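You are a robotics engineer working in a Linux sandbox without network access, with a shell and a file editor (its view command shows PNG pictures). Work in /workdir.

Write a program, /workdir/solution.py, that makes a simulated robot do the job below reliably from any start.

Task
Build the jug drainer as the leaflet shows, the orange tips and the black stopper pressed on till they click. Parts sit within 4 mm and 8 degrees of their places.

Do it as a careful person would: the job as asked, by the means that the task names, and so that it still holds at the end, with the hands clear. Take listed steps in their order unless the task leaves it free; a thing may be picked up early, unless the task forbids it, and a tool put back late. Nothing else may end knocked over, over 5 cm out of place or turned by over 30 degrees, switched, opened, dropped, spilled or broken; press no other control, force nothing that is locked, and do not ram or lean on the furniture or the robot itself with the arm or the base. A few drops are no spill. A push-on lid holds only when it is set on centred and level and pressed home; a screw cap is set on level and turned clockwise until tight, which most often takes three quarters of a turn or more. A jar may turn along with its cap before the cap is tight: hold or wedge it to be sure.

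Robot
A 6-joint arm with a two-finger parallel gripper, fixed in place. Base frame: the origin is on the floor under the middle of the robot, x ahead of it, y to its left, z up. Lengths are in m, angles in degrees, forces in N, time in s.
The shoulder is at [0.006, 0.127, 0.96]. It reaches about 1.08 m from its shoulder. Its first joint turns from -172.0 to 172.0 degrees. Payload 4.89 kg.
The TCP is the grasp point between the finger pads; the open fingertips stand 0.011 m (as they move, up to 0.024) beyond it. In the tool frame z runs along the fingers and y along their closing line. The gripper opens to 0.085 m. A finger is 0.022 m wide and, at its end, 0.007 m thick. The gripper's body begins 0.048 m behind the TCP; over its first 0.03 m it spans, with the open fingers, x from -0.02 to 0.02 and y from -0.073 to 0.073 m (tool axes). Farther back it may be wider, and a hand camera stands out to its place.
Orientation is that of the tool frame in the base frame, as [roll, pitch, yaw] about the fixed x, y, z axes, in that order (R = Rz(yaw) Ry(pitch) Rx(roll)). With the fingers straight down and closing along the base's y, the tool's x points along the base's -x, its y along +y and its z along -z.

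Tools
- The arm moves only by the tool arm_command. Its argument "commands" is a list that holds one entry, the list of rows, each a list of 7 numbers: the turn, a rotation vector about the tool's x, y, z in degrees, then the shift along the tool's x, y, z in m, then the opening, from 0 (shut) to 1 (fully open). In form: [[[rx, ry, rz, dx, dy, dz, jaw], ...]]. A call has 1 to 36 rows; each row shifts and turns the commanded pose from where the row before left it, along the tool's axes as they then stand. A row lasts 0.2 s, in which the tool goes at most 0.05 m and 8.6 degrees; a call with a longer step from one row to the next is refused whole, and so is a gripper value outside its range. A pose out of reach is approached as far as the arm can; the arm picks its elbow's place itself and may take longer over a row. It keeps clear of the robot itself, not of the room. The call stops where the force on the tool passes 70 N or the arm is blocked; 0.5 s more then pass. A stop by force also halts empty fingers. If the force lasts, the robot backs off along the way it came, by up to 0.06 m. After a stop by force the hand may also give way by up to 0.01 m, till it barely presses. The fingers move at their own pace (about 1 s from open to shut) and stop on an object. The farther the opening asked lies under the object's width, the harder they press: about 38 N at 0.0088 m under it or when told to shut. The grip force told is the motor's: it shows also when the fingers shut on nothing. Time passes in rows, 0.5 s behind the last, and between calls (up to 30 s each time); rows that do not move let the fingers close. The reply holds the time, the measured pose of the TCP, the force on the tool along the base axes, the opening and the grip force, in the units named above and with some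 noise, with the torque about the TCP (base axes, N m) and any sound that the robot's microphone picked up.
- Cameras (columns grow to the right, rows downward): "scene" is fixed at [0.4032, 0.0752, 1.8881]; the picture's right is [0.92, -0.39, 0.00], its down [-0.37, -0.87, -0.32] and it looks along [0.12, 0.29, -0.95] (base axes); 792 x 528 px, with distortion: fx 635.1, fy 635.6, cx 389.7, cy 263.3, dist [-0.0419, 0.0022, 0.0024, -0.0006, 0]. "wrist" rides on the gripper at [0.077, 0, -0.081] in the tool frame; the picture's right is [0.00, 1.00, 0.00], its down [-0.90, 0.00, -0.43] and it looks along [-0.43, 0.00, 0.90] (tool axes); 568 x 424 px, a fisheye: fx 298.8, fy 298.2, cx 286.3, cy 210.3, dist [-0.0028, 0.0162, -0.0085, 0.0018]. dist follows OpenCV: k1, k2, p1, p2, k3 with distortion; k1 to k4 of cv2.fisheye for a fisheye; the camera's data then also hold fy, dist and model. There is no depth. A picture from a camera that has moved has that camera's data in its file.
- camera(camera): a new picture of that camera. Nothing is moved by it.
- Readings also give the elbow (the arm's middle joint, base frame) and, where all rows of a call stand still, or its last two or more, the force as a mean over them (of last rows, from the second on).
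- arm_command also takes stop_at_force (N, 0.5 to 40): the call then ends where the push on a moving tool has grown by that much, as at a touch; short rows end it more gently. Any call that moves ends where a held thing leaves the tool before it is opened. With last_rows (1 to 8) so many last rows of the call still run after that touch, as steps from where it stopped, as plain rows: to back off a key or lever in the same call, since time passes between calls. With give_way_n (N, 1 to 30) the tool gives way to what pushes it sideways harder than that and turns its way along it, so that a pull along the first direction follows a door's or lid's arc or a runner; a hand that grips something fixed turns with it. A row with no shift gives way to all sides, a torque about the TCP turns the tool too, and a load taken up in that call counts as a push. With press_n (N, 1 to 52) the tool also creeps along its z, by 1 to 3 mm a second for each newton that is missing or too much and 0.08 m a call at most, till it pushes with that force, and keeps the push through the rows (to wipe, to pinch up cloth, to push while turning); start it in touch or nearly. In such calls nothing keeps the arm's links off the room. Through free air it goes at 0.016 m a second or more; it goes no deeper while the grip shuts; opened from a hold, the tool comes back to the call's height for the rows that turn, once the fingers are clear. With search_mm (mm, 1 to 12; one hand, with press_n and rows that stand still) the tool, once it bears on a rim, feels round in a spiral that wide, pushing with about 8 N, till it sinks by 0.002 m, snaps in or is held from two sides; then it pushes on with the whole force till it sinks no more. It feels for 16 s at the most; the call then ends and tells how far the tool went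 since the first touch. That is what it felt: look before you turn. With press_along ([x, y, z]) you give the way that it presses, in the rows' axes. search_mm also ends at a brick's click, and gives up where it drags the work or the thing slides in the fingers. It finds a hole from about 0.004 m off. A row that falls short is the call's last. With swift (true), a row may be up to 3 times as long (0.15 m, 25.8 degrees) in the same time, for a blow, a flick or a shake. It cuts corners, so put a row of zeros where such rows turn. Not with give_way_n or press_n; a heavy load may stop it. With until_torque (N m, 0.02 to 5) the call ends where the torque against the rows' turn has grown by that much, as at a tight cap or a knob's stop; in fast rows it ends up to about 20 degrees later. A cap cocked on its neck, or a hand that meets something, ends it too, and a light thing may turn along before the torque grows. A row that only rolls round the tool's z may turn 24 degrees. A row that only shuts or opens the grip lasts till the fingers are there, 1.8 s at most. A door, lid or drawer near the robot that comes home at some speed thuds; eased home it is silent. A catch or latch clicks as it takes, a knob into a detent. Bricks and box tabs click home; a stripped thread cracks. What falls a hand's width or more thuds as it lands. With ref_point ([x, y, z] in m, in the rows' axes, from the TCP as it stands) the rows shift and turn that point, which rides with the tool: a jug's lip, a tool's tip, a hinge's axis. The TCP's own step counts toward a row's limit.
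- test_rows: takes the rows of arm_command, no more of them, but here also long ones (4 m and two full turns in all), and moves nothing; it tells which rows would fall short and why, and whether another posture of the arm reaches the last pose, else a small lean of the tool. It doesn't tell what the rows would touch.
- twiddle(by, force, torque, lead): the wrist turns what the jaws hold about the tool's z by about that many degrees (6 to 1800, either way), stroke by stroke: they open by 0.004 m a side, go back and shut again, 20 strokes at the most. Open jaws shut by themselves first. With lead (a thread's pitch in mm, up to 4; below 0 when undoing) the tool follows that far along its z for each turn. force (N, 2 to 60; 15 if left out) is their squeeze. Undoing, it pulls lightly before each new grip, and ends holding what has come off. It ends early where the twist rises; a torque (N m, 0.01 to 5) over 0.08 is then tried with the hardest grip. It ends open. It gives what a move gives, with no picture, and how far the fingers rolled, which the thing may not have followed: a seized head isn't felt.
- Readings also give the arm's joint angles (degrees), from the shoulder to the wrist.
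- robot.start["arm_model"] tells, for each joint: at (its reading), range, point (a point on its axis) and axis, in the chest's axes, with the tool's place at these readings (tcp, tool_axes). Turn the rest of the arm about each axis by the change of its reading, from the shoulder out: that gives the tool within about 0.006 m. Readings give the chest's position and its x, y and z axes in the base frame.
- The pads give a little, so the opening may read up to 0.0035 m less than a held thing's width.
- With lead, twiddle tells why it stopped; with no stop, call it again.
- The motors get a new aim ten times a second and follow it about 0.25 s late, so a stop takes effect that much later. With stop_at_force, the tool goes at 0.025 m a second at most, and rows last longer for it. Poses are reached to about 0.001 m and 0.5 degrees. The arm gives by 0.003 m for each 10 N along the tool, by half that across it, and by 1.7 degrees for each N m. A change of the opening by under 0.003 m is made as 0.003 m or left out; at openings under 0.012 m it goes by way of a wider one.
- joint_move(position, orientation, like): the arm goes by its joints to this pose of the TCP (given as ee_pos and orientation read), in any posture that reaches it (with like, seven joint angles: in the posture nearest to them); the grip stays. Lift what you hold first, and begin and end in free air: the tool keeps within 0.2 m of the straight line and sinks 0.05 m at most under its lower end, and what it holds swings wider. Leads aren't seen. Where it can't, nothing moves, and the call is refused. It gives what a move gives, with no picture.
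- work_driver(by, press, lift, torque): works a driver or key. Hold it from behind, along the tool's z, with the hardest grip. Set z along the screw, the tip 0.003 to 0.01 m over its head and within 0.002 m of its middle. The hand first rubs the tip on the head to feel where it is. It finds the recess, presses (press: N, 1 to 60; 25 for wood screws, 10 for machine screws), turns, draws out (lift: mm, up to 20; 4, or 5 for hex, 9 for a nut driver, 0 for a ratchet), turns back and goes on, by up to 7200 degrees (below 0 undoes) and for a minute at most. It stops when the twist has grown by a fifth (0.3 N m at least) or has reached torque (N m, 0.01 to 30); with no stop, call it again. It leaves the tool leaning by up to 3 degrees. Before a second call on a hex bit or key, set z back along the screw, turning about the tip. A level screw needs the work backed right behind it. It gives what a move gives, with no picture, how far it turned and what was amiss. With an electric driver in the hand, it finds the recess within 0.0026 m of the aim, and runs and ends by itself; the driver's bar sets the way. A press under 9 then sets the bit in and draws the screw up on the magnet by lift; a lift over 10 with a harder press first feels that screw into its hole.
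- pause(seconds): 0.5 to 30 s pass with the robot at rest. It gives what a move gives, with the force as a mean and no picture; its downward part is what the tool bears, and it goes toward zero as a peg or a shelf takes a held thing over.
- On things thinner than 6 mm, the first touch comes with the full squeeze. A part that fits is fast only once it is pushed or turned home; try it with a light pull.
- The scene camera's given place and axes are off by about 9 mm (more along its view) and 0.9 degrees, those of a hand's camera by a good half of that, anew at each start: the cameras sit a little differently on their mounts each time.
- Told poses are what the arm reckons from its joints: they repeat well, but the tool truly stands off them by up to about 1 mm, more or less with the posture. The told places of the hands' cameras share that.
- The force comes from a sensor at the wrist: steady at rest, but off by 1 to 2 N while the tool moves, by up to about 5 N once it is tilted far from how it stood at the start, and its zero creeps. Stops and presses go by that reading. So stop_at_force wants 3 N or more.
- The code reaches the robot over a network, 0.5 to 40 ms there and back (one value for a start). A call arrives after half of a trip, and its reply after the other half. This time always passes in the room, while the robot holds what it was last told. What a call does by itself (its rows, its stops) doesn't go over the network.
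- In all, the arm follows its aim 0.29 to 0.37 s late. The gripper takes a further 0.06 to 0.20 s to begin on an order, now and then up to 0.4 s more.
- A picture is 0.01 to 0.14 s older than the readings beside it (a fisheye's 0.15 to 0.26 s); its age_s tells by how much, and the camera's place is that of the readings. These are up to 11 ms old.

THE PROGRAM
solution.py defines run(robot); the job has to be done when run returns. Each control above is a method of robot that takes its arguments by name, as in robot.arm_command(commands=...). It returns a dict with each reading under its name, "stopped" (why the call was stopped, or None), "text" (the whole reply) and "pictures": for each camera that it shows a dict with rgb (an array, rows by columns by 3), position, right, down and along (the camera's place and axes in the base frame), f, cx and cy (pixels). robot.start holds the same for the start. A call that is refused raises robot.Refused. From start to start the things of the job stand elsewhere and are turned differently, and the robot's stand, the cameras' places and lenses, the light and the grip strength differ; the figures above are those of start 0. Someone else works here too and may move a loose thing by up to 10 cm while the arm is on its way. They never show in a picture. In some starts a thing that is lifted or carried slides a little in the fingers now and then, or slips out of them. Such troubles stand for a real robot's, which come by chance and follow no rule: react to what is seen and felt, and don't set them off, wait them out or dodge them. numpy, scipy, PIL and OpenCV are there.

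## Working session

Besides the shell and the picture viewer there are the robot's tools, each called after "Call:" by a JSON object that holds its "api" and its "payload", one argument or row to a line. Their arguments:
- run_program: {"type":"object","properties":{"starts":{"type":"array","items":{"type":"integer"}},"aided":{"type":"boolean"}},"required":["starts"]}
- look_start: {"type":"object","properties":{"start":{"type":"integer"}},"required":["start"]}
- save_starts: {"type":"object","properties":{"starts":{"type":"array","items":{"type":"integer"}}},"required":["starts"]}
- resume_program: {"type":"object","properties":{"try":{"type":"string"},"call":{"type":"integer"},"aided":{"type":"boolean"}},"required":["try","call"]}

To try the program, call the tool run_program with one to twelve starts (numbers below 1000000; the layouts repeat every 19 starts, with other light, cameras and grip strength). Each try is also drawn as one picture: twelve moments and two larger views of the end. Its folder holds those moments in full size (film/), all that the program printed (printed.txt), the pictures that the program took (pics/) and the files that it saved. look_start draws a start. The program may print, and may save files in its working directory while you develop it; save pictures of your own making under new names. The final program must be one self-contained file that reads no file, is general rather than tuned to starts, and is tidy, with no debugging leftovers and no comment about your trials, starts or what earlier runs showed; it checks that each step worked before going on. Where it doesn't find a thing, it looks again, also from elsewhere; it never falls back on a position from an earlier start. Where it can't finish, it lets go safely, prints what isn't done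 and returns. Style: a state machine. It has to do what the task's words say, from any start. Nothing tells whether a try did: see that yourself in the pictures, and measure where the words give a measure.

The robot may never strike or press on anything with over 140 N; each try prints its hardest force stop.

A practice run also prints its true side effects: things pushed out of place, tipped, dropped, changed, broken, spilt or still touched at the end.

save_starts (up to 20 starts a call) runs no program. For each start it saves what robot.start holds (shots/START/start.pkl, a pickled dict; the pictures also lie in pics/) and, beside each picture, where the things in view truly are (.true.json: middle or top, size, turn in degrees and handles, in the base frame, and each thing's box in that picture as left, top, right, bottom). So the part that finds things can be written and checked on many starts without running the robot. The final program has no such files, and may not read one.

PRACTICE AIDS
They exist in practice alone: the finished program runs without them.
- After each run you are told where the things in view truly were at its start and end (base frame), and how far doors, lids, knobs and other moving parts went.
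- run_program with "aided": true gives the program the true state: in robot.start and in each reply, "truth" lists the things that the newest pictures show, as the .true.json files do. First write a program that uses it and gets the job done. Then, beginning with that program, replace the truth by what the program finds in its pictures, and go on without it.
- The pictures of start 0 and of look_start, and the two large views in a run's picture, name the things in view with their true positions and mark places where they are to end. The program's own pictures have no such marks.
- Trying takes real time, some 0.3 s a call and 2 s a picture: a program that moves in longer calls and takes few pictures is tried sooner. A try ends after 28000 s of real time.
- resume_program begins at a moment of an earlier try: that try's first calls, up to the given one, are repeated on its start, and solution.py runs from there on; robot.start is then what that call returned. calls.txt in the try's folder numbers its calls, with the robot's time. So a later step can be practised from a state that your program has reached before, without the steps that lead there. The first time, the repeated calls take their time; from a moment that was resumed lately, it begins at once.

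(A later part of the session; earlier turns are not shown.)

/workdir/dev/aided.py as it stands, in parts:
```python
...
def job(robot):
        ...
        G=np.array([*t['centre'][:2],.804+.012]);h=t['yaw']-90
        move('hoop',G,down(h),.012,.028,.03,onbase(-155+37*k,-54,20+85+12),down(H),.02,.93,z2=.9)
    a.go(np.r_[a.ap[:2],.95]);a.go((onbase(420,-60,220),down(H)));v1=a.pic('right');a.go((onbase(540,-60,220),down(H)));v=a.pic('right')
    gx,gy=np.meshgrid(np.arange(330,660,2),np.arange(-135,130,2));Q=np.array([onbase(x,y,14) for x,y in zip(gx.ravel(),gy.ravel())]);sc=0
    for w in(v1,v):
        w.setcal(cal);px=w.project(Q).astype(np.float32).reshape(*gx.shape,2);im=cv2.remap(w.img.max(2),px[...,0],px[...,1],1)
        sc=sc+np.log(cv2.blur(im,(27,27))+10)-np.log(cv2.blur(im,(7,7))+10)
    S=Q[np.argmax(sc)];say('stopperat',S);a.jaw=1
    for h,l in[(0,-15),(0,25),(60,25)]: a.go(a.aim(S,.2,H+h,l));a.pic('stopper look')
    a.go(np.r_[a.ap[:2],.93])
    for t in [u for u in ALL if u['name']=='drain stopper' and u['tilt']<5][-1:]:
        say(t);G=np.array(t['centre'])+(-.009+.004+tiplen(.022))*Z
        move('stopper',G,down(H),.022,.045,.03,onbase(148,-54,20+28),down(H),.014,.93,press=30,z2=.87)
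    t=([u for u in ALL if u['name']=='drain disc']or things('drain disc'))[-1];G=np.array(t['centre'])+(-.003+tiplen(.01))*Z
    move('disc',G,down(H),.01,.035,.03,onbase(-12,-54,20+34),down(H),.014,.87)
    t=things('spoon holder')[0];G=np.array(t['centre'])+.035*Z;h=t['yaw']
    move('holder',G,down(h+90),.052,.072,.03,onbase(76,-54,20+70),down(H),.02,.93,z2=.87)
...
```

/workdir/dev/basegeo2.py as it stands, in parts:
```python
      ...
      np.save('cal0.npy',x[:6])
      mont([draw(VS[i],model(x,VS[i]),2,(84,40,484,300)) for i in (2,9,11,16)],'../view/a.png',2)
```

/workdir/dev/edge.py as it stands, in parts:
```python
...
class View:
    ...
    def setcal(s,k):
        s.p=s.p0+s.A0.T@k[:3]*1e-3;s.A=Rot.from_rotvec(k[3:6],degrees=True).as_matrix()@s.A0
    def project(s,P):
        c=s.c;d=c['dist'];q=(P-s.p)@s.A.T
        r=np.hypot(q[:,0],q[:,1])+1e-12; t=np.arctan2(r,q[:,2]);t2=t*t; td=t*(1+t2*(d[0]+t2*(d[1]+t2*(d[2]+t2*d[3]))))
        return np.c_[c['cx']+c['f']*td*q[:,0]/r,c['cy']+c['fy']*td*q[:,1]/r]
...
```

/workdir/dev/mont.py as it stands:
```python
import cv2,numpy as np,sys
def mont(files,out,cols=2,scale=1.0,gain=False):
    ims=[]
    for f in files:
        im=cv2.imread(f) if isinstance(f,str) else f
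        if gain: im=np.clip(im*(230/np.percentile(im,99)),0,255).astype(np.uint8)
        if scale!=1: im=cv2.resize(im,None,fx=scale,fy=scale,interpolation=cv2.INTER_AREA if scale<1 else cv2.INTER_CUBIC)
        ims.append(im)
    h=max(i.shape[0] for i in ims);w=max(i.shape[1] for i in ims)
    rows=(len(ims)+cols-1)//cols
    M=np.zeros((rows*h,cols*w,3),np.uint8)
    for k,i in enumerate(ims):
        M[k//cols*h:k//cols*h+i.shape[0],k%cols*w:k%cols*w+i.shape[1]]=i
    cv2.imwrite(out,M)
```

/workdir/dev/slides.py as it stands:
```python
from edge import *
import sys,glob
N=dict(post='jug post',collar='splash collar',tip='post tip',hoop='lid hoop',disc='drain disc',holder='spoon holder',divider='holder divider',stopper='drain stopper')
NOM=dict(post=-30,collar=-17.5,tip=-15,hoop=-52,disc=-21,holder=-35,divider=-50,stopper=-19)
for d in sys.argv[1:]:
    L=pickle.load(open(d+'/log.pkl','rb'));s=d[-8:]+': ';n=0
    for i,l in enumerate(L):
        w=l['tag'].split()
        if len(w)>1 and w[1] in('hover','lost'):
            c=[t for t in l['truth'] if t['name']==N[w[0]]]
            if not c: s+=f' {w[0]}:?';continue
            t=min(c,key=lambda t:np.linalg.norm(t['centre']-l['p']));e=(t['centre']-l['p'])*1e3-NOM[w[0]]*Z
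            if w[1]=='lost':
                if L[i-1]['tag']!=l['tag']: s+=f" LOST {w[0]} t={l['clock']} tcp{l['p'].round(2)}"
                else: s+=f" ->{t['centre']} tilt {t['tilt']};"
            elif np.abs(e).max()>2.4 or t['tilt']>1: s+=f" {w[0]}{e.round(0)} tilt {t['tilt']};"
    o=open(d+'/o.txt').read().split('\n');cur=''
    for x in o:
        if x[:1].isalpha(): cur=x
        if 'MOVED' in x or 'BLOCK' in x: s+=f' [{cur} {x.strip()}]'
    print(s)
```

Call:
{"api": "run_program", "payload": {
  "starts": [19,3,4,5,7,8,10,11,12,13,14,15],
  "aided": true
}}

```text
start 19: the program ran to its end; ended at 394 s after 230 calls; force stops 0; side effects: none; picture: runs/009_start19/film.png
truly, at the start (base frame, m): jug drainer base middle [0.41, 0.556, 0.732], turned -45.0 degrees; jug post middle [0.158, 0.912, 0.794], turned -132.0 degrees; splash collar middle [0.111, 0.86, 0.724], turned -132.0 degrees; lid hoop middle [0.626, 0.267, 0.764], turned 130.0 degrees; jug post middle [0.222, 0.855, 0.794], turned -132.0 degrees; splash collar middle [0.176, 0.802, 0.724], turned -132.0 degrees; lid hoop middle [0.588, 0.313, 0.764], turned 130.0 degrees; jug post middle [0.286, 0.797, 0.794], turned -132.0 degrees; splash collar middle [0.24, 0.745, 0.724], turned -132.0 degrees; lid hoop middle [0.55, 0.36, 0.764], turned 130.0 degrees; drain disc middle [0.685, 0.155, 0.729], turned 107.0 degrees; spoon holder middle [0.639, 0.418, 0.754], turned 40.0 degrees; holder divider middle [0.697, 0.348, 0.764], turned 130.0 degrees; post tip middle [0.062, 0.804, 0.73], turned -132.0 degrees; post tip middle [0.126, 0.747, 0.73], turned -132.0 degrees; post tip middle [0.191, 0.69, 0.73], turned -132.0 degrees
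truly, at the end (base frame, m): jug drainer base middle [0.41, 0.556, 0.732], turned -45.0 degrees; jug post middle [0.358, 0.671, 0.805], turned -135.0 degrees; splash collar middle [0.359, 0.671, 0.759], turned -135.0 degrees; lid hoop middle [0.315, 0.575, 0.775], turned 136.0 degrees; jug post middle [0.442, 0.587, 0.805], turned -135.0 degrees; splash collar middle [0.443, 0.587, 0.759], turned -135.0 degrees; lid hoop middle [0.289, 0.601, 0.775], turned 136.0 degrees; jug post middle [0.526, 0.504, 0.805], turned -135.0 degrees; splash collar middle [0.217, 0.745, 0.724], turned -133.0 degrees; lid hoop middle [0.264, 0.625, 0.776], turned 135.0 degrees; drain disc middle [0.364, 0.526, 0.743], turned 104.0 degrees; spoon holder middle [0.425, 0.464, 0.765], turned -45.0 degrees; holder divider middle [0.425, 0.464, 0.779], turned 135.0 degrees; post tip middle [0.358, 0.671, 0.881], turned -135.0 degrees; post tip middle [0.442, 0.587, 0.881], turned -135.0 degrees; post tip middle [0.526, 0.504, 0.881], turned -135.0 degrees

start 3: the program ran to its end; ended at 389 s after 231 calls; force stops 0; side effects: none; picture: runs/009_start3/film.png
truly, at the start (base frame, m): jug drainer base middle [0.373, 0.435, 0.732], turned -40.0 degrees; jug post middle [0.109, 0.812, 0.794], turned -143.0 degrees; splash collar middle [0.053, 0.77, 0.724], turned -143.0 degrees; lid hoop middle [0.594, 0.156, 0.764], turned 135.0 degrees; jug post middle [0.161, 0.743, 0.794], turned -143.0 degrees; splash collar middle [0.105, 0.701, 0.724], turned -143.0 degrees; lid hoop middle [0.552, 0.198, 0.764], turned 135.0 degrees; jug post middle [0.213, 0.675, 0.794], turned -143.0 degrees; splash collar middle [0.157, 0.633, 0.724], turned -143.0 degrees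; lid hoop middle [0.509, 0.24, 0.764], turned 135.0 degrees; drain disc middle [0.687, 0.067, 0.728], turned 177.0 degrees; spoon holder middle [0.593, 0.307, 0.754], turned 45.0 degrees; holder divider middle [0.657, 0.243, 0.764], turned 135.0 degrees; post tip middle [-0.006, 0.725, 0.73], turned -143.0 degrees; post tip middle [0.046, 0.657, 0.73], turned -143.0 degrees; post tip middle [0.098, 0.588, 0.73], turned -143.0 degrees
truly, at the end (base frame, m): jug drainer base middle [0.373, 0.435, 0.732], turned -40.0 degrees; jug post middle [0.31, 0.545, 0.805], turned -129.0 degrees; splash collar middle [0.31, 0.545, 0.759], turned -130.0 degrees; lid hoop middle [0.274, 0.447, 0.776], turned 140.0 degrees; jug post middle [0.401, 0.47, 0.805], turned -129.0 degrees; splash collar middle [0.402, 0.47, 0.759], turned -130.0 degrees; lid hoop middle [0.247, 0.469, 0.775], turned 140.0 degrees; jug post middle [0.492, 0.394, 0.805], turned -130.0 degrees; splash collar middle [0.492, 0.394, 0.759], turned -130.0 degrees; lid hoop middle [0.219, 0.493, 0.775], turned 140.0 degrees; drain disc middle [0.329, 0.401, 0.743], turned 174.0 degrees; spoon holder middle [0.396, 0.345, 0.765], turned -40.0 degrees; holder divider middle [0.396, 0.344, 0.779], turned 140.0 degrees; post tip middle [0.31, 0.545, 0.881], turned -130.0 degrees; post tip middle [0.401, 0.47, 0.881], turned -130.0 degrees; post tip middle [0.492, 0.394, 0.881], turned -129.0 degrees

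start 4: the program ran to its end; ended at 401 s after 231 calls; force stops 0; side effects: none; picture: runs/009_start4/film.png
truly, at the start (base frame, m): jug drainer base middle [0.532, 0.378, 0.732], turned -43.0 degrees; jug post middle [0.246, 0.757, 0.794], turned -139.0 degrees; splash collar middle [0.194, 0.71, 0.724], turned -139.0 degrees; lid hoop middle [0.74, 0.078, 0.764], turned 134.0 degrees; jug post middle [0.303, 0.692, 0.794], turned -139.0 degrees; splash collar middle [0.251, 0.646, 0.724], turned -139.0 degrees; lid hoop middle [0.698, 0.121, 0.764], turned 134.0 degrees; jug post middle [0.36, 0.628, 0.794], turned -139.0 degrees; splash collar middle [0.307, 0.581, 0.724], turned -139.0 degrees; lid hoop middle [0.656, 0.164, 0.764], turned 134.0 degrees; drain disc middle [0.85, -0.037, 0.723], turned -120.0 degrees; spoon holder middle [0.74, 0.229, 0.754], turned 44.0 degrees; holder divider middle [0.803, 0.165, 0.764], turned 134.0 degrees; post tip middle [0.138, 0.661, 0.73], turned -139.0 degrees; post tip middle [0.195, 0.597, 0.73], turned -139.0 degrees; post tip middle [0.252, 0.532, 0.73], turned -139.0 degrees
truly, at the end (base frame, m): jug drainer base middle [0.532, 0.378, 0.732], turned -43.0 degrees; jug post middle [0.476, 0.49, 0.805], turned -133.0 degrees; splash collar middle [0.476, 0.491, 0.759], turned -133.0 degrees; lid hoop middle [0.436, 0.392, 0.775], turned 137.0 degrees; jug post middle [0.563, 0.41, 0.805], turned -133.0 degrees; splash collar middle [0.562, 0.41, 0.759], turned -132.0 degrees; lid hoop middle [0.408, 0.418, 0.775], turned 137.0 degrees; jug post middle [0.65, 0.33, 0.805], turned -133.0 degrees; splash collar middle [0.649, 0.33, 0.759], turned -132.0 degrees; lid hoop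 middle [0.381, 0.442, 0.775], turned 137.0 degrees; drain disc middle [0.486, 0.346, 0.743], turned -120.0 degrees; spoon holder middle [0.551, 0.286, 0.765], turned -43.0 degrees; holder divider middle [0.551, 0.286, 0.779], turned 137.0 degrees; post tip middle [0.476, 0.49, 0.881], turned -133.0 degrees; post tip middle [0.563, 0.41, 0.881], turned -133.0 degrees; post tip middle [0.65, 0.33, 0.881], turned -133.0 degrees

start 5: the program ran to its end; ended at 406 s after 231 calls; force stops 0; side effects: none; picture: runs/009_start5/film.png
truly, at the start (base frame, m): jug drainer base middle [0.424, 0.492, 0.732], turned -45.0 degrees; jug post middle [0.143, 0.828, 0.794], turned -130.0 degrees; splash collar middle [0.098, 0.774, 0.724], turned -130.0 degrees; lid hoop middle [0.626, 0.181, 0.764], turned 124.0 degrees; jug post middle [0.209, 0.772, 0.794], turned -130.0 degrees; splash collar middle [0.164, 0.719, 0.724], turned -130.0 degrees; lid hoop middle [0.593, 0.231, 0.764], turned 124.0 degrees; jug post middle [0.275, 0.717, 0.794], turned -130.0 degrees; splash collar middle [0.23, 0.664, 0.724], turned -130.0 degrees; lid hoop middle [0.56, 0.281, 0.764], turned 124.0 degrees; drain disc middle [0.718, 0.112, 0.732], turned 120.0 degrees; spoon holder middle [0.654, 0.33, 0.754], turned 34.0 degrees; holder divider middle [0.705, 0.254, 0.764], turned 124.0 degrees; post tip middle [0.05, 0.717, 0.73], turned -130.0 degrees; post tip middle [0.116, 0.662, 0.73], turned -130.0 degrees; post tip middle [0.182, 0.607, 0.73], turned -130.0 degrees
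truly, at the end (base frame, m): jug drainer base middle [0.424, 0.492, 0.732], turned -45.0 degrees; jug post middle [0.373, 0.607, 0.805], turned -135.0 degrees; splash collar middle [0.373, 0.607, 0.759], turned -135.0 degrees; lid hoop middle [0.329, 0.511, 0.775], turned 135.0 degrees; jug post middle [0.456, 0.523, 0.805], turned -135.0 degrees; splash collar middle [0.456, 0.523, 0.759], turned -135.0 degrees; lid hoop middle [0.301, 0.54, 0.776], turned 135.0 degrees; jug post middle [0.539, 0.439, 0.805], turned -135.0 degrees; splash collar middle [0.539, 0.44, 0.759], turned -135.0 degrees; lid hoop middle [0.276, 0.564, 0.775], turned 134.0 degrees; drain disc middle [0.377, 0.463, 0.743], turned 120.0 degrees; spoon holder middle [0.439, 0.4, 0.765], turned -46.0 degrees; holder divider middle [0.439, 0.401, 0.779], turned 134.0 degrees; post tip middle [0.373, 0.607, 0.881], turned -135.0 degrees; post tip middle [0.456, 0.523, 0.881], turned -136.0 degrees; post tip middle [0.539, 0.439, 0.881], turned -135.0 degrees

start 7: the program ran to its end; ended at 393 s after 231 calls; force stops 0; side effects: none; picture: runs/009_start7/film.png
truly, at the start (base frame, m): jug drainer base middle [0.397, 0.456, 0.732], turned -45.0 degrees; jug post middle [0.125, 0.803, 0.794], turned -132.0 degrees; splash collar middle [0.078, 0.751, 0.724], turned -132.0 degrees; lid hoop middle [0.594, 0.156, 0.764], turned 135.0 degrees; jug post middle [0.189, 0.745, 0.794], turned -132.0 degrees; splash collar middle [0.142, 0.693, 0.724], turned -132.0 degrees; lid hoop middle [0.552, 0.198, 0.764], turned 135.0 degrees; jug post middle [0.253, 0.688, 0.794], turned -132.0 degrees; splash collar middle [0.206, 0.636, 0.724], turned -132.0 degrees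; lid hoop middle [0.509, 0.241, 0.764], turned 135.0 degrees; drain disc middle [0.751, 0.06, 0.723], turned 88.0 degrees; spoon holder middle [0.592, 0.307, 0.754], turned 45.0 degrees; holder divider middle [0.657, 0.243, 0.764], turned 135.0 degrees; post tip middle [0.029, 0.696, 0.73], turned -132.0 degrees; post tip middle [0.093, 0.638, 0.73], turned -132.0 degrees; post tip middle [0.157, 0.581, 0.73], turned -132.0 degrees
truly, at the end (base frame, m): jug drainer base middle [0.397, 0.456, 0.732], turned -45.0 degrees; jug post middle [0.345, 0.571, 0.805], turned -145.0 degrees; splash collar middle [0.345, 0.57, 0.759], turned -135.0 degrees; lid hoop middle [0.301, 0.474, 0.775], turned 136.0 degrees; jug post middle [0.429, 0.488, 0.805], turned -134.0 degrees; splash collar middle [0.429, 0.487, 0.759], turned -135.0 degrees; lid hoop middle [0.275, 0.5, 0.775], turned 136.0 degrees; jug post middle [0.512, 0.404, 0.805], turned -135.0 degrees; splash collar middle [0.512, 0.404, 0.759], turned -135.0 degrees; lid hoop middle [0.249, 0.527, 0.775], turned 136.0 degrees; drain disc middle [0.35, 0.426, 0.743], turned 87.0 degrees; spoon holder middle [0.412, 0.363, 0.765], turned -45.0 degrees; holder divider middle [0.412, 0.363, 0.779], turned 135.0 degrees; post tip middle [0.345, 0.571, 0.881], turned -134.0 degrees; post tip middle [0.429, 0.488, 0.881], turned -134.0 degrees; post tip middle [0.512, 0.404, 0.881], turned -135.0 degrees

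start 8: the program ran to its end; ended at 396 s after 230 calls; force stops 0; side effects: none; picture: runs/009_start8/film.png
truly, at the start (base frame, m): jug drainer base middle [0.465, 0.526, 0.732], turned -45.0 degrees; jug post middle [0.194, 0.873, 0.794], turned -143.0 degrees; splash collar middle [0.137, 0.831, 0.724], turned -143.0 degrees; lid hoop middle [0.665, 0.226, 0.764], turned 135.0 degrees; jug post middle [0.245, 0.804, 0.794], turned -143.0 degrees; splash collar middle [0.189, 0.762, 0.724], turned -143.0 degrees; lid hoop middle [0.622, 0.269, 0.764], turned 135.0 degrees; jug post middle [0.296, 0.735, 0.794], turned -143.0 degrees; splash collar middle [0.24, 0.693, 0.724], turned -143.0 degrees; lid hoop middle [0.58, 0.311, 0.764], turned 135.0 degrees; drain disc middle [0.823, 0.154, 0.723], turned 55.0 degrees; spoon holder middle [0.663, 0.378, 0.754], turned 45.0 degrees; holder divider middle [0.727, 0.314, 0.764], turned 135.0 degrees; post tip middle [0.078, 0.787, 0.73], turned -143.0 degrees; post tip middle [0.129, 0.718, 0.73], turned -143.0 degrees; post tip middle [0.18, 0.649, 0.73], turned -143.0 degrees
truly, at the end (base frame, m): jug drainer base middle [0.465, 0.526, 0.732], turned -45.0 degrees; jug post middle [0.412, 0.641, 0.805], turned -135.0 degrees; splash collar middle [0.412, 0.641, 0.759], turned -135.0 degrees; lid hoop middle [0.369, 0.545, 0.775], turned 135.0 degrees; jug post middle [0.496, 0.558, 0.805], turned -135.0 degrees; splash collar middle [0.497, 0.558, 0.759], turned -135.0 degrees; lid hoop middle [0.343, 0.57, 0.775], turned 135.0 degrees; jug post middle [0.58, 0.475, 0.805], turned -135.0 degrees; splash collar middle [0.581, 0.475, 0.759], turned -135.0 degrees; lid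 hoop middle [0.317, 0.597, 0.775], turned 135.0 degrees; drain disc middle [0.418, 0.496, 0.743], turned 55.0 degrees; spoon holder middle [0.481, 0.434, 0.765], turned -45.0 degrees; holder divider middle [0.481, 0.434, 0.779], turned 136.0 degrees; post tip middle [0.153, 0.732, 0.73], turned -145.0 degrees; post tip middle [0.496, 0.558, 0.881], turned -135.0 degrees; post tip middle [0.58, 0.475, 0.881], turned -135.0 degrees

start 10: the program ran to its end; ended at 386 s after 230 calls; force stops 0; side effects: none; picture: runs/009_start10/film.png
truly, at the start (base frame, m): jug drainer base middle [0.531, 0.38, 0.732], turned -43.0 degrees; jug post middle [0.262, 0.724, 0.794], turned -130.0 degrees; splash collar middle [0.217, 0.67, 0.724], turned -130.0 degrees; lid hoop middle [0.735, 0.085, 0.764], turned 135.0 degrees; jug post middle [0.328, 0.669, 0.794], turned -130.0 degrees; splash collar middle [0.283, 0.615, 0.724], turned -130.0 degrees; lid hoop middle [0.693, 0.127, 0.764], turned 135.0 degrees; jug post middle [0.394, 0.614, 0.794], turned -130.0 degrees; splash collar middle [0.349, 0.56, 0.724], turned -130.0 degrees; lid hoop middle [0.651, 0.17, 0.764], turned 135.0 degrees; drain disc middle [0.763, 0.046, 0.732], turned -37.0 degrees; spoon holder middle [0.734, 0.236, 0.754], turned 45.0 degrees; holder divider middle [0.798, 0.172, 0.764], turned 135.0 degrees; post tip middle [0.17, 0.614, 0.73], turned -130.0 degrees; post tip middle [0.236, 0.558, 0.73], turned -130.0 degrees; post tip middle [0.302, 0.503, 0.73], turned -130.0 degrees
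truly, at the end (base frame, m): jug drainer base middle [0.531, 0.38, 0.732], turned -43.0 degrees; jug post middle [0.476, 0.493, 0.805], turned -134.0 degrees; splash collar middle [0.475, 0.493, 0.759], turned -133.0 degrees; lid hoop middle [0.435, 0.396, 0.775], turned 137.0 degrees; jug post middle [0.562, 0.412, 0.805], turned -133.0 degrees; splash collar middle [0.561, 0.412, 0.759], turned -133.0 degrees; lid hoop middle [0.408, 0.421, 0.775], turned 137.0 degrees; jug post middle [0.648, 0.332, 0.805], turned -134.0 degrees; splash collar middle [0.648, 0.333, 0.759], turned -137.0 degrees; lid hoop middle [0.618, 0.245, 0.736], turned 20.0 degrees; drain disc middle [0.486, 0.348, 0.743], turned -37.0 degrees; spoon holder middle [0.55, 0.289, 0.765], turned -43.0 degrees; holder divider middle [0.55, 0.289, 0.779], turned 137.0 degrees; post tip middle [0.476, 0.493, 0.881], turned -133.0 degrees; post tip middle [0.562, 0.412, 0.881], turned -133.0 degrees; post tip middle [0.648, 0.332, 0.881], turned -134.0 degrees

start 11: the program ran to its end; ended at 394 s after 231 calls; force stops 0; side effects: none; picture: runs/009_start11/film.png
truly, at the start (base frame, m): jug drainer base middle [0.432, 0.446, 0.732], turned -48.0 degrees; jug post middle [0.179, 0.797, 0.794], turned -140.0 degrees; splash collar middle [0.125, 0.752, 0.724], turned -140.0 degrees; lid hoop middle [0.647, 0.154, 0.764], turned 137.0 degrees; jug post middle [0.234, 0.731, 0.794], turned -140.0 degrees; splash collar middle [0.18, 0.686, 0.724], turned -140.0 degrees; lid hoop middle [0.603, 0.195, 0.764], turned 137.0 degrees; jug post middle [0.289, 0.665, 0.794], turned -140.0 degrees; splash collar middle [0.236, 0.62, 0.724], turned -140.0 degrees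; lid hoop middle [0.56, 0.236, 0.764], turned 137.0 degrees; drain disc middle [0.834, 0.059, 0.723], turned 157.0 degrees; spoon holder middle [0.641, 0.305, 0.754], turned 47.0 degrees; holder divider middle [0.707, 0.243, 0.764], turned 137.0 degrees; post tip middle [0.068, 0.704, 0.73], turned -140.0 degrees; post tip middle [0.124, 0.638, 0.73], turned -140.0 degrees; post tip middle [0.179, 0.572, 0.73], turned -140.0 degrees
truly, at the end (base frame, m): jug drainer base middle [0.432, 0.446, 0.732], turned -48.0 degrees; jug post middle [0.385, 0.563, 0.805], turned -138.0 degrees; splash collar middle [0.386, 0.564, 0.759], turned -138.0 degrees; lid hoop middle [0.337, 0.469, 0.775], turned 132.0 degrees; jug post middle [0.465, 0.476, 0.805], turned -138.0 degrees; splash collar middle [0.465, 0.476, 0.759], turned -138.0 degrees; lid hoop middle [0.31, 0.499, 0.776], turned 132.0 degrees; jug post middle [0.544, 0.389, 0.805], turned -138.0 degrees; splash collar middle [0.544, 0.389, 0.759], turned -138.0 degrees; lid hoop middle [0.287, 0.523, 0.775], turned 132.0 degrees; drain disc middle [0.383, 0.418, 0.743], turned 157.0 degrees; spoon holder middle [0.442, 0.353, 0.765], turned -48.0 degrees; holder divider middle [0.443, 0.353, 0.779], turned 132.0 degrees; post tip middle [0.385, 0.563, 0.881], turned -138.0 degrees; post tip middle [0.465, 0.476, 0.881], turned -138.0 degrees; post tip middle [0.544, 0.389, 0.881], turned -138.0 degrees

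start 12: the program ran to its end; ended at 431 s after 233 calls; force stops 0; side effects: none; picture: runs/009_start12/film.png
truly, at the start (base frame, m): jug drainer base middle [0.569, 0.49, 0.732], turned -44.0 degrees; jug post middle [0.301, 0.838, 0.794], turned -136.0 degrees; splash collar middle [0.25, 0.79, 0.724], turned -136.0 degrees; lid hoop middle [0.771, 0.191, 0.764], turned 135.0 degrees; jug post middle [0.36, 0.776, 0.794], turned -136.0 degrees; splash collar middle [0.31, 0.728, 0.724], turned -136.0 degrees; lid hoop middle [0.728, 0.233, 0.764], turned 135.0 degrees; jug post middle [0.42, 0.714, 0.794], turned -136.0 degrees; splash collar middle [0.369, 0.666, 0.724], turned -136.0 degrees; lid hoop middle [0.686, 0.276, 0.764], turned 135.0 degrees; drain disc middle [0.942, 0.176, 0.727], turned 162.0 degrees; spoon holder middle [0.769, 0.342, 0.754], turned 45.0 degrees; holder divider middle [0.833, 0.278, 0.764], turned 135.0 degrees; post tip middle [0.197, 0.739, 0.73], turned -136.0 degrees; post tip middle [0.256, 0.677, 0.73], turned -136.0 degrees; post tip middle [0.315, 0.614, 0.73], turned -136.0 degrees
truly, at the end (base frame, m): jug drainer base middle [0.569, 0.49, 0.732], turned -44.0 degrees; jug post middle [0.4, 0.622, 0.736], turned 164.0 degrees; splash collar middle [0.516, 0.604, 0.759], turned -134.0 degrees; lid hoop middle [0.474, 0.507, 0.775], turned 136.0 degrees; jug post middle [0.6, 0.522, 0.805], turned -148.0 degrees; splash collar middle [0.6, 0.522, 0.759], turned -134.0 degrees; lid hoop middle [0.531, 0.459, 0.738], turned -142.0 degrees; jug post middle [0.686, 0.441, 0.805], turned -134.0 degrees; splash collar middle [0.366, 0.666, 0.724], turned -134.0 degrees; lid hoop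 middle [0.418, 0.56, 0.776], turned 136.0 degrees; drain disc middle [0.525, 0.458, 0.75], turned 168.0 degrees; spoon holder middle [0.587, 0.399, 0.765], turned -44.0 degrees; holder divider middle [0.587, 0.399, 0.779], turned 136.0 degrees; post tip middle [0.517, 0.604, 0.775], turned -135.0 degrees; post tip middle [0.6, 0.522, 0.881], turned -134.0 degrees; post tip middle [0.686, 0.441, 0.881], turned -134.0 degrees

start 13: the program ran to its end; ended at 401 s after 229 calls; force stops 0; side effects: none; picture: runs/009_start13/film.png
truly, at the start (base frame, m): jug drainer base middle [0.502, 0.431, 0.732], turned -45.0 degrees; jug post middle [0.228, 0.775, 0.794], turned -142.0 degrees; splash collar middle [0.173, 0.732, 0.724], turned -142.0 degrees; lid hoop middle [0.7, 0.12, 0.764], turned 135.0 degrees; jug post middle [0.282, 0.708, 0.794], turned -142.0 degrees; splash collar middle [0.227, 0.664, 0.724], turned -142.0 degrees; lid hoop middle [0.658, 0.163, 0.764], turned 135.0 degrees; jug post middle [0.335, 0.64, 0.794], turned -142.0 degrees; splash collar middle [0.28, 0.597, 0.724], turned -142.0 degrees; lid hoop middle [0.615, 0.205, 0.764], turned 135.0 degrees; drain disc middle [0.717, -0.012, 0.723], turned -107.0 degrees; spoon holder middle [0.699, 0.272, 0.754], turned 45.0 degrees; holder divider middle [0.763, 0.207, 0.764], turned 135.0 degrees; post tip middle [0.115, 0.686, 0.73], turned -142.0 degrees; post tip middle [0.169, 0.619, 0.73], turned -142.0 degrees; post tip middle [0.222, 0.551, 0.73], turned -142.0 degrees
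truly, at the end (base frame, m): jug drainer base middle [0.502, 0.431, 0.732], turned -45.0 degrees; jug post middle [0.451, 0.547, 0.805], turned -136.0 degrees; splash collar middle [0.45, 0.547, 0.759], turned -135.0 degrees; lid hoop middle [0.406, 0.45, 0.775], turned 135.0 degrees; jug post middle [0.534, 0.463, 0.805], turned -113.0 degrees; splash collar middle [0.534, 0.464, 0.759], turned -135.0 degrees; lid hoop middle [0.449, 0.463, 0.735], turned 165.0 degrees; jug post middle [0.618, 0.379, 0.805], turned -135.0 degrees; splash collar middle [0.618, 0.379, 0.759], turned -136.0 degrees; lid hoop middle [0.354, 0.503, 0.775], turned 135.0 degrees; drain disc middle [0.455, 0.401, 0.743], turned -107.0 degrees; spoon holder middle [0.517, 0.339, 0.765], turned -45.0 degrees; holder divider middle [0.517, 0.339, 0.779], turned 135.0 degrees; post tip middle [0.238, 0.834, 0.722], turned -55.0 degrees; post tip middle [0.534, 0.463, 0.881], turned -135.0 degrees; post tip middle [0.618, 0.379, 0.881], turned -135.0 degrees

start 14: the program ran to its end; ended at 412 s after 232 calls; force stops 0; side effects: none; picture: runs/009_start14/film.png
truly, at the start (base frame, m): jug drainer base middle [0.467, 0.454, 0.732], turned -47.0 degrees; jug post middle [0.187, 0.806, 0.794], turned -134.0 degrees; splash collar middle [0.138, 0.755, 0.724], turned -134.0 degrees; lid hoop middle [0.665, 0.156, 0.764], turned 135.0 degrees; jug post middle [0.248, 0.746, 0.794], turned -134.0 degrees; splash collar middle [0.2, 0.696, 0.724], turned -134.0 degrees; lid hoop middle [0.622, 0.198, 0.764], turned 135.0 degrees; jug post middle [0.31, 0.686, 0.794], turned -134.0 degrees; splash collar middle [0.261, 0.636, 0.724], turned -134.0 degrees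; lid hoop middle [0.58, 0.241, 0.764], turned 135.0 degrees; drain disc middle [0.687, 0.038, 0.728], turned 101.0 degrees; spoon holder middle [0.663, 0.307, 0.754], turned 45.0 degrees; holder divider middle [0.727, 0.243, 0.764], turned 135.0 degrees; post tip middle [0.086, 0.702, 0.73], turned -134.0 degrees; post tip middle [0.148, 0.642, 0.73], turned -134.0 degrees; post tip middle [0.21, 0.583, 0.73], turned -134.0 degrees
truly, at the end (base frame, m): jug drainer base middle [0.467, 0.454, 0.732], turned -47.0 degrees; jug post middle [0.42, 0.571, 0.805], turned -137.0 degrees; splash collar middle [0.421, 0.571, 0.759], turned -138.0 degrees; lid hoop middle [0.373, 0.477, 0.775], turned 132.0 degrees; jug post middle [0.5, 0.484, 0.805], turned -137.0 degrees; splash collar middle [0.501, 0.485, 0.759], turned -138.0 degrees; lid hoop middle [0.348, 0.505, 0.775], turned 132.0 degrees; jug post middle [0.58, 0.398, 0.805], turned -137.0 degrees; splash collar middle [0.581, 0.398, 0.759], turned -137.0 degrees; lid hoop middle [0.322, 0.532, 0.775], turned 133.0 degrees; drain disc middle [0.419, 0.427, 0.743], turned 102.0 degrees; spoon holder middle [0.479, 0.362, 0.765], turned -47.0 degrees; holder divider middle [0.479, 0.362, 0.779], turned 132.0 degrees; post tip middle [0.42, 0.571, 0.881], turned -138.0 degrees; post tip middle [0.5, 0.484, 0.881], turned -138.0 degrees; post tip middle [0.253, 0.646, 0.73], turned -137.0 degrees

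start 15: the program ran to its end; ended at 412 s after 235 calls; force stops 0; side effects: none; picture: runs/009_start15/film.png
truly, at the start (base frame, m): jug drainer base middle [0.335, 0.478, 0.732], turned -40.0 degrees; jug post middle [0.072, 0.868, 0.794], turned -134.0 degrees; splash collar middle [0.023, 0.818, 0.724], turned -134.0 degrees; lid hoop middle [0.559, 0.191, 0.764], turned 135.0 degrees; jug post middle [0.134, 0.808, 0.794], turned -134.0 degrees; splash collar middle [0.085, 0.758, 0.724], turned -134.0 degrees; lid hoop middle [0.516, 0.233, 0.764], turned 135.0 degrees; jug post middle [0.195, 0.747, 0.794], turned -134.0 degrees; splash collar middle [0.146, 0.697, 0.724], turned -134.0 degrees; lid hoop middle [0.474, 0.276, 0.764], turned 135.0 degrees; drain disc middle [0.627, 0.196, 0.732], turned -51.0 degrees; spoon holder middle [0.557, 0.342, 0.754], turned 45.0 degrees; holder divider middle [0.621, 0.278, 0.764], turned 135.0 degrees; post tip middle [-0.028, 0.765, 0.73], turned -134.0 degrees; post tip middle [0.033, 0.705, 0.73], turned -134.0 degrees; post tip middle [0.094, 0.645, 0.73], turned -134.0 degrees
truly, at the end (base frame, m): jug drainer base middle [0.335, 0.478, 0.732], turned -40.0 degrees; jug post middle [0.273, 0.588, 0.805], turned -131.0 degrees; splash collar middle [0.274, 0.588, 0.759], turned -131.0 degrees; lid hoop middle [0.238, 0.489, 0.775], turned 140.0 degrees; jug post middle [0.364, 0.512, 0.805], turned -130.0 degrees; splash collar middle [0.364, 0.512, 0.759], turned -131.0 degrees; lid hoop middle [0.21, 0.512, 0.775], turned 141.0 degrees; jug post middle [0.454, 0.436, 0.805], turned -130.0 degrees; splash collar middle [0.455, 0.437, 0.759], turned -130.0 degrees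; lid hoop middle [0.182, 0.537, 0.775], turned 140.0 degrees; drain disc middle [0.29, 0.445, 0.743], turned -50.0 degrees; spoon holder middle [0.358, 0.387, 0.765], turned -40.0 degrees; holder divider middle [0.358, 0.387, 0.779], turned 140.0 degrees; post tip middle [0.274, 0.589, 0.887], turned -129.0 degrees; post tip middle [0.364, 0.512, 0.881], turned -130.0 degrees; post tip middle [0.454, 0.436, 0.881], turned -130.0 degrees
```

```bash
cd /workdir/dev; python3 slides.py ../runs/009_start*
```

```text
_start10:  LOST hoop t=249.4 tcp[0.56 0.26 0.9 ] ->[0.618, 0.245, 0.736] tilt 88;
_start11: 
_start12:  LOST post t=78.9 tcp[0.51 0.61 0.9 ] ->[0.601, 0.522, 0.805] tilt 0; collar[-320.  226. -172.] tilt 0; hoop[-3.  3.  2.] tilt 5; [collar 82.7 MOVED [-0.  0.  0.]] [collar 82.7 BLOCKED [0.   0.   0.01]]
_start13:  tip[-3. -3. 42.] tilt 11; LOST hoop t=283.4 tcp[0.39 0.46 0.9 ] ->[0.354, 0.503, 0.775] tilt 0;
_start14:  tip[-327.  248. -175.] tilt 0; disc[ 0. -1. -1.] tilt 14; holder[ 1. -1.  0.] tilt 2;
_start15:  holder[ 1. -0. -0.] tilt 2; [tip 214.8 MOVED [ 0.05 -0.03  0.  ]]
_start19:  LOST collar t=93.5 tcp[0.24 0.74 0.77] ->[0.217, 0.745, 0.724] tilt 0; hoop[-2.  1.  1.] tilt 3;
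9_start3: 
9_start4: 
9_start5: 
9_start7: 
9_start8:  tip[ 82. -84. -25.] tilt 0;
```

```bash
cd /workdir/dev; cat > t.py <<'E'
from edge import *
from mont import mont
import glob
ims=[]
def boost(im): return np.clip(255*(im/255*2.2)**.6,0,255).astype(np.uint8)
for s in (19,3,4,5,7,8,10,11,12,13,14,15):
    L=pickle.load(open(f'../runs/009_start{s}/log.pkl','rb'))
    for l in [l for l in L if l['tag']=='stopper look'][:2]:
        im=boost(l['cam']['rgb'][170:250,246:326,::-1]);im=cv2.resize(im,None,fx=2.4,fy=2.4,interpolation=cv2.INTER_CUBIC);cv2.putText(im,str(s),(3,14),0,.5,(0,0,255));ims.append(im)
    if s==13: print([(l['tag'],t['centre'],t['tilt']) for l in L for t in l['truth'] if t['name']=='post tip' and t['tilt']>3][:3])
for s in (1,2):
  L=pickle.load(open(f'../runs/008_start{s}/log.pkl','rb'))
  for l in L:
    if l['tag'] in('stopper pre','stopper after','disc pre','right'):
        v=View(l);v.setcal(L[0]['cal'][:6]);P=[.725,-.034,.722] if s==1 else [.79,.107,.72]
        x,y=v.project(np.array([P]))[0].astype(int)
        if 40<x<520 and 40<y<380: ims.append(cv2.resize(boost(v.rgb[y-40:y+40,x-40:x+40,::-1]),None,fx=2.4,fy=2.4,interpolation=cv2.INTER_CUBIC))
mont(ims[:32],'../view/a.png',8)
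E
python3 t.py
```

```text
[('tip hover', [0.448, 0.544, 0.948], 11), ('tip after', [0.299, 0.784, 0.723], 117), ('right', [0.238, 0.834, 0.722], 105)]
```

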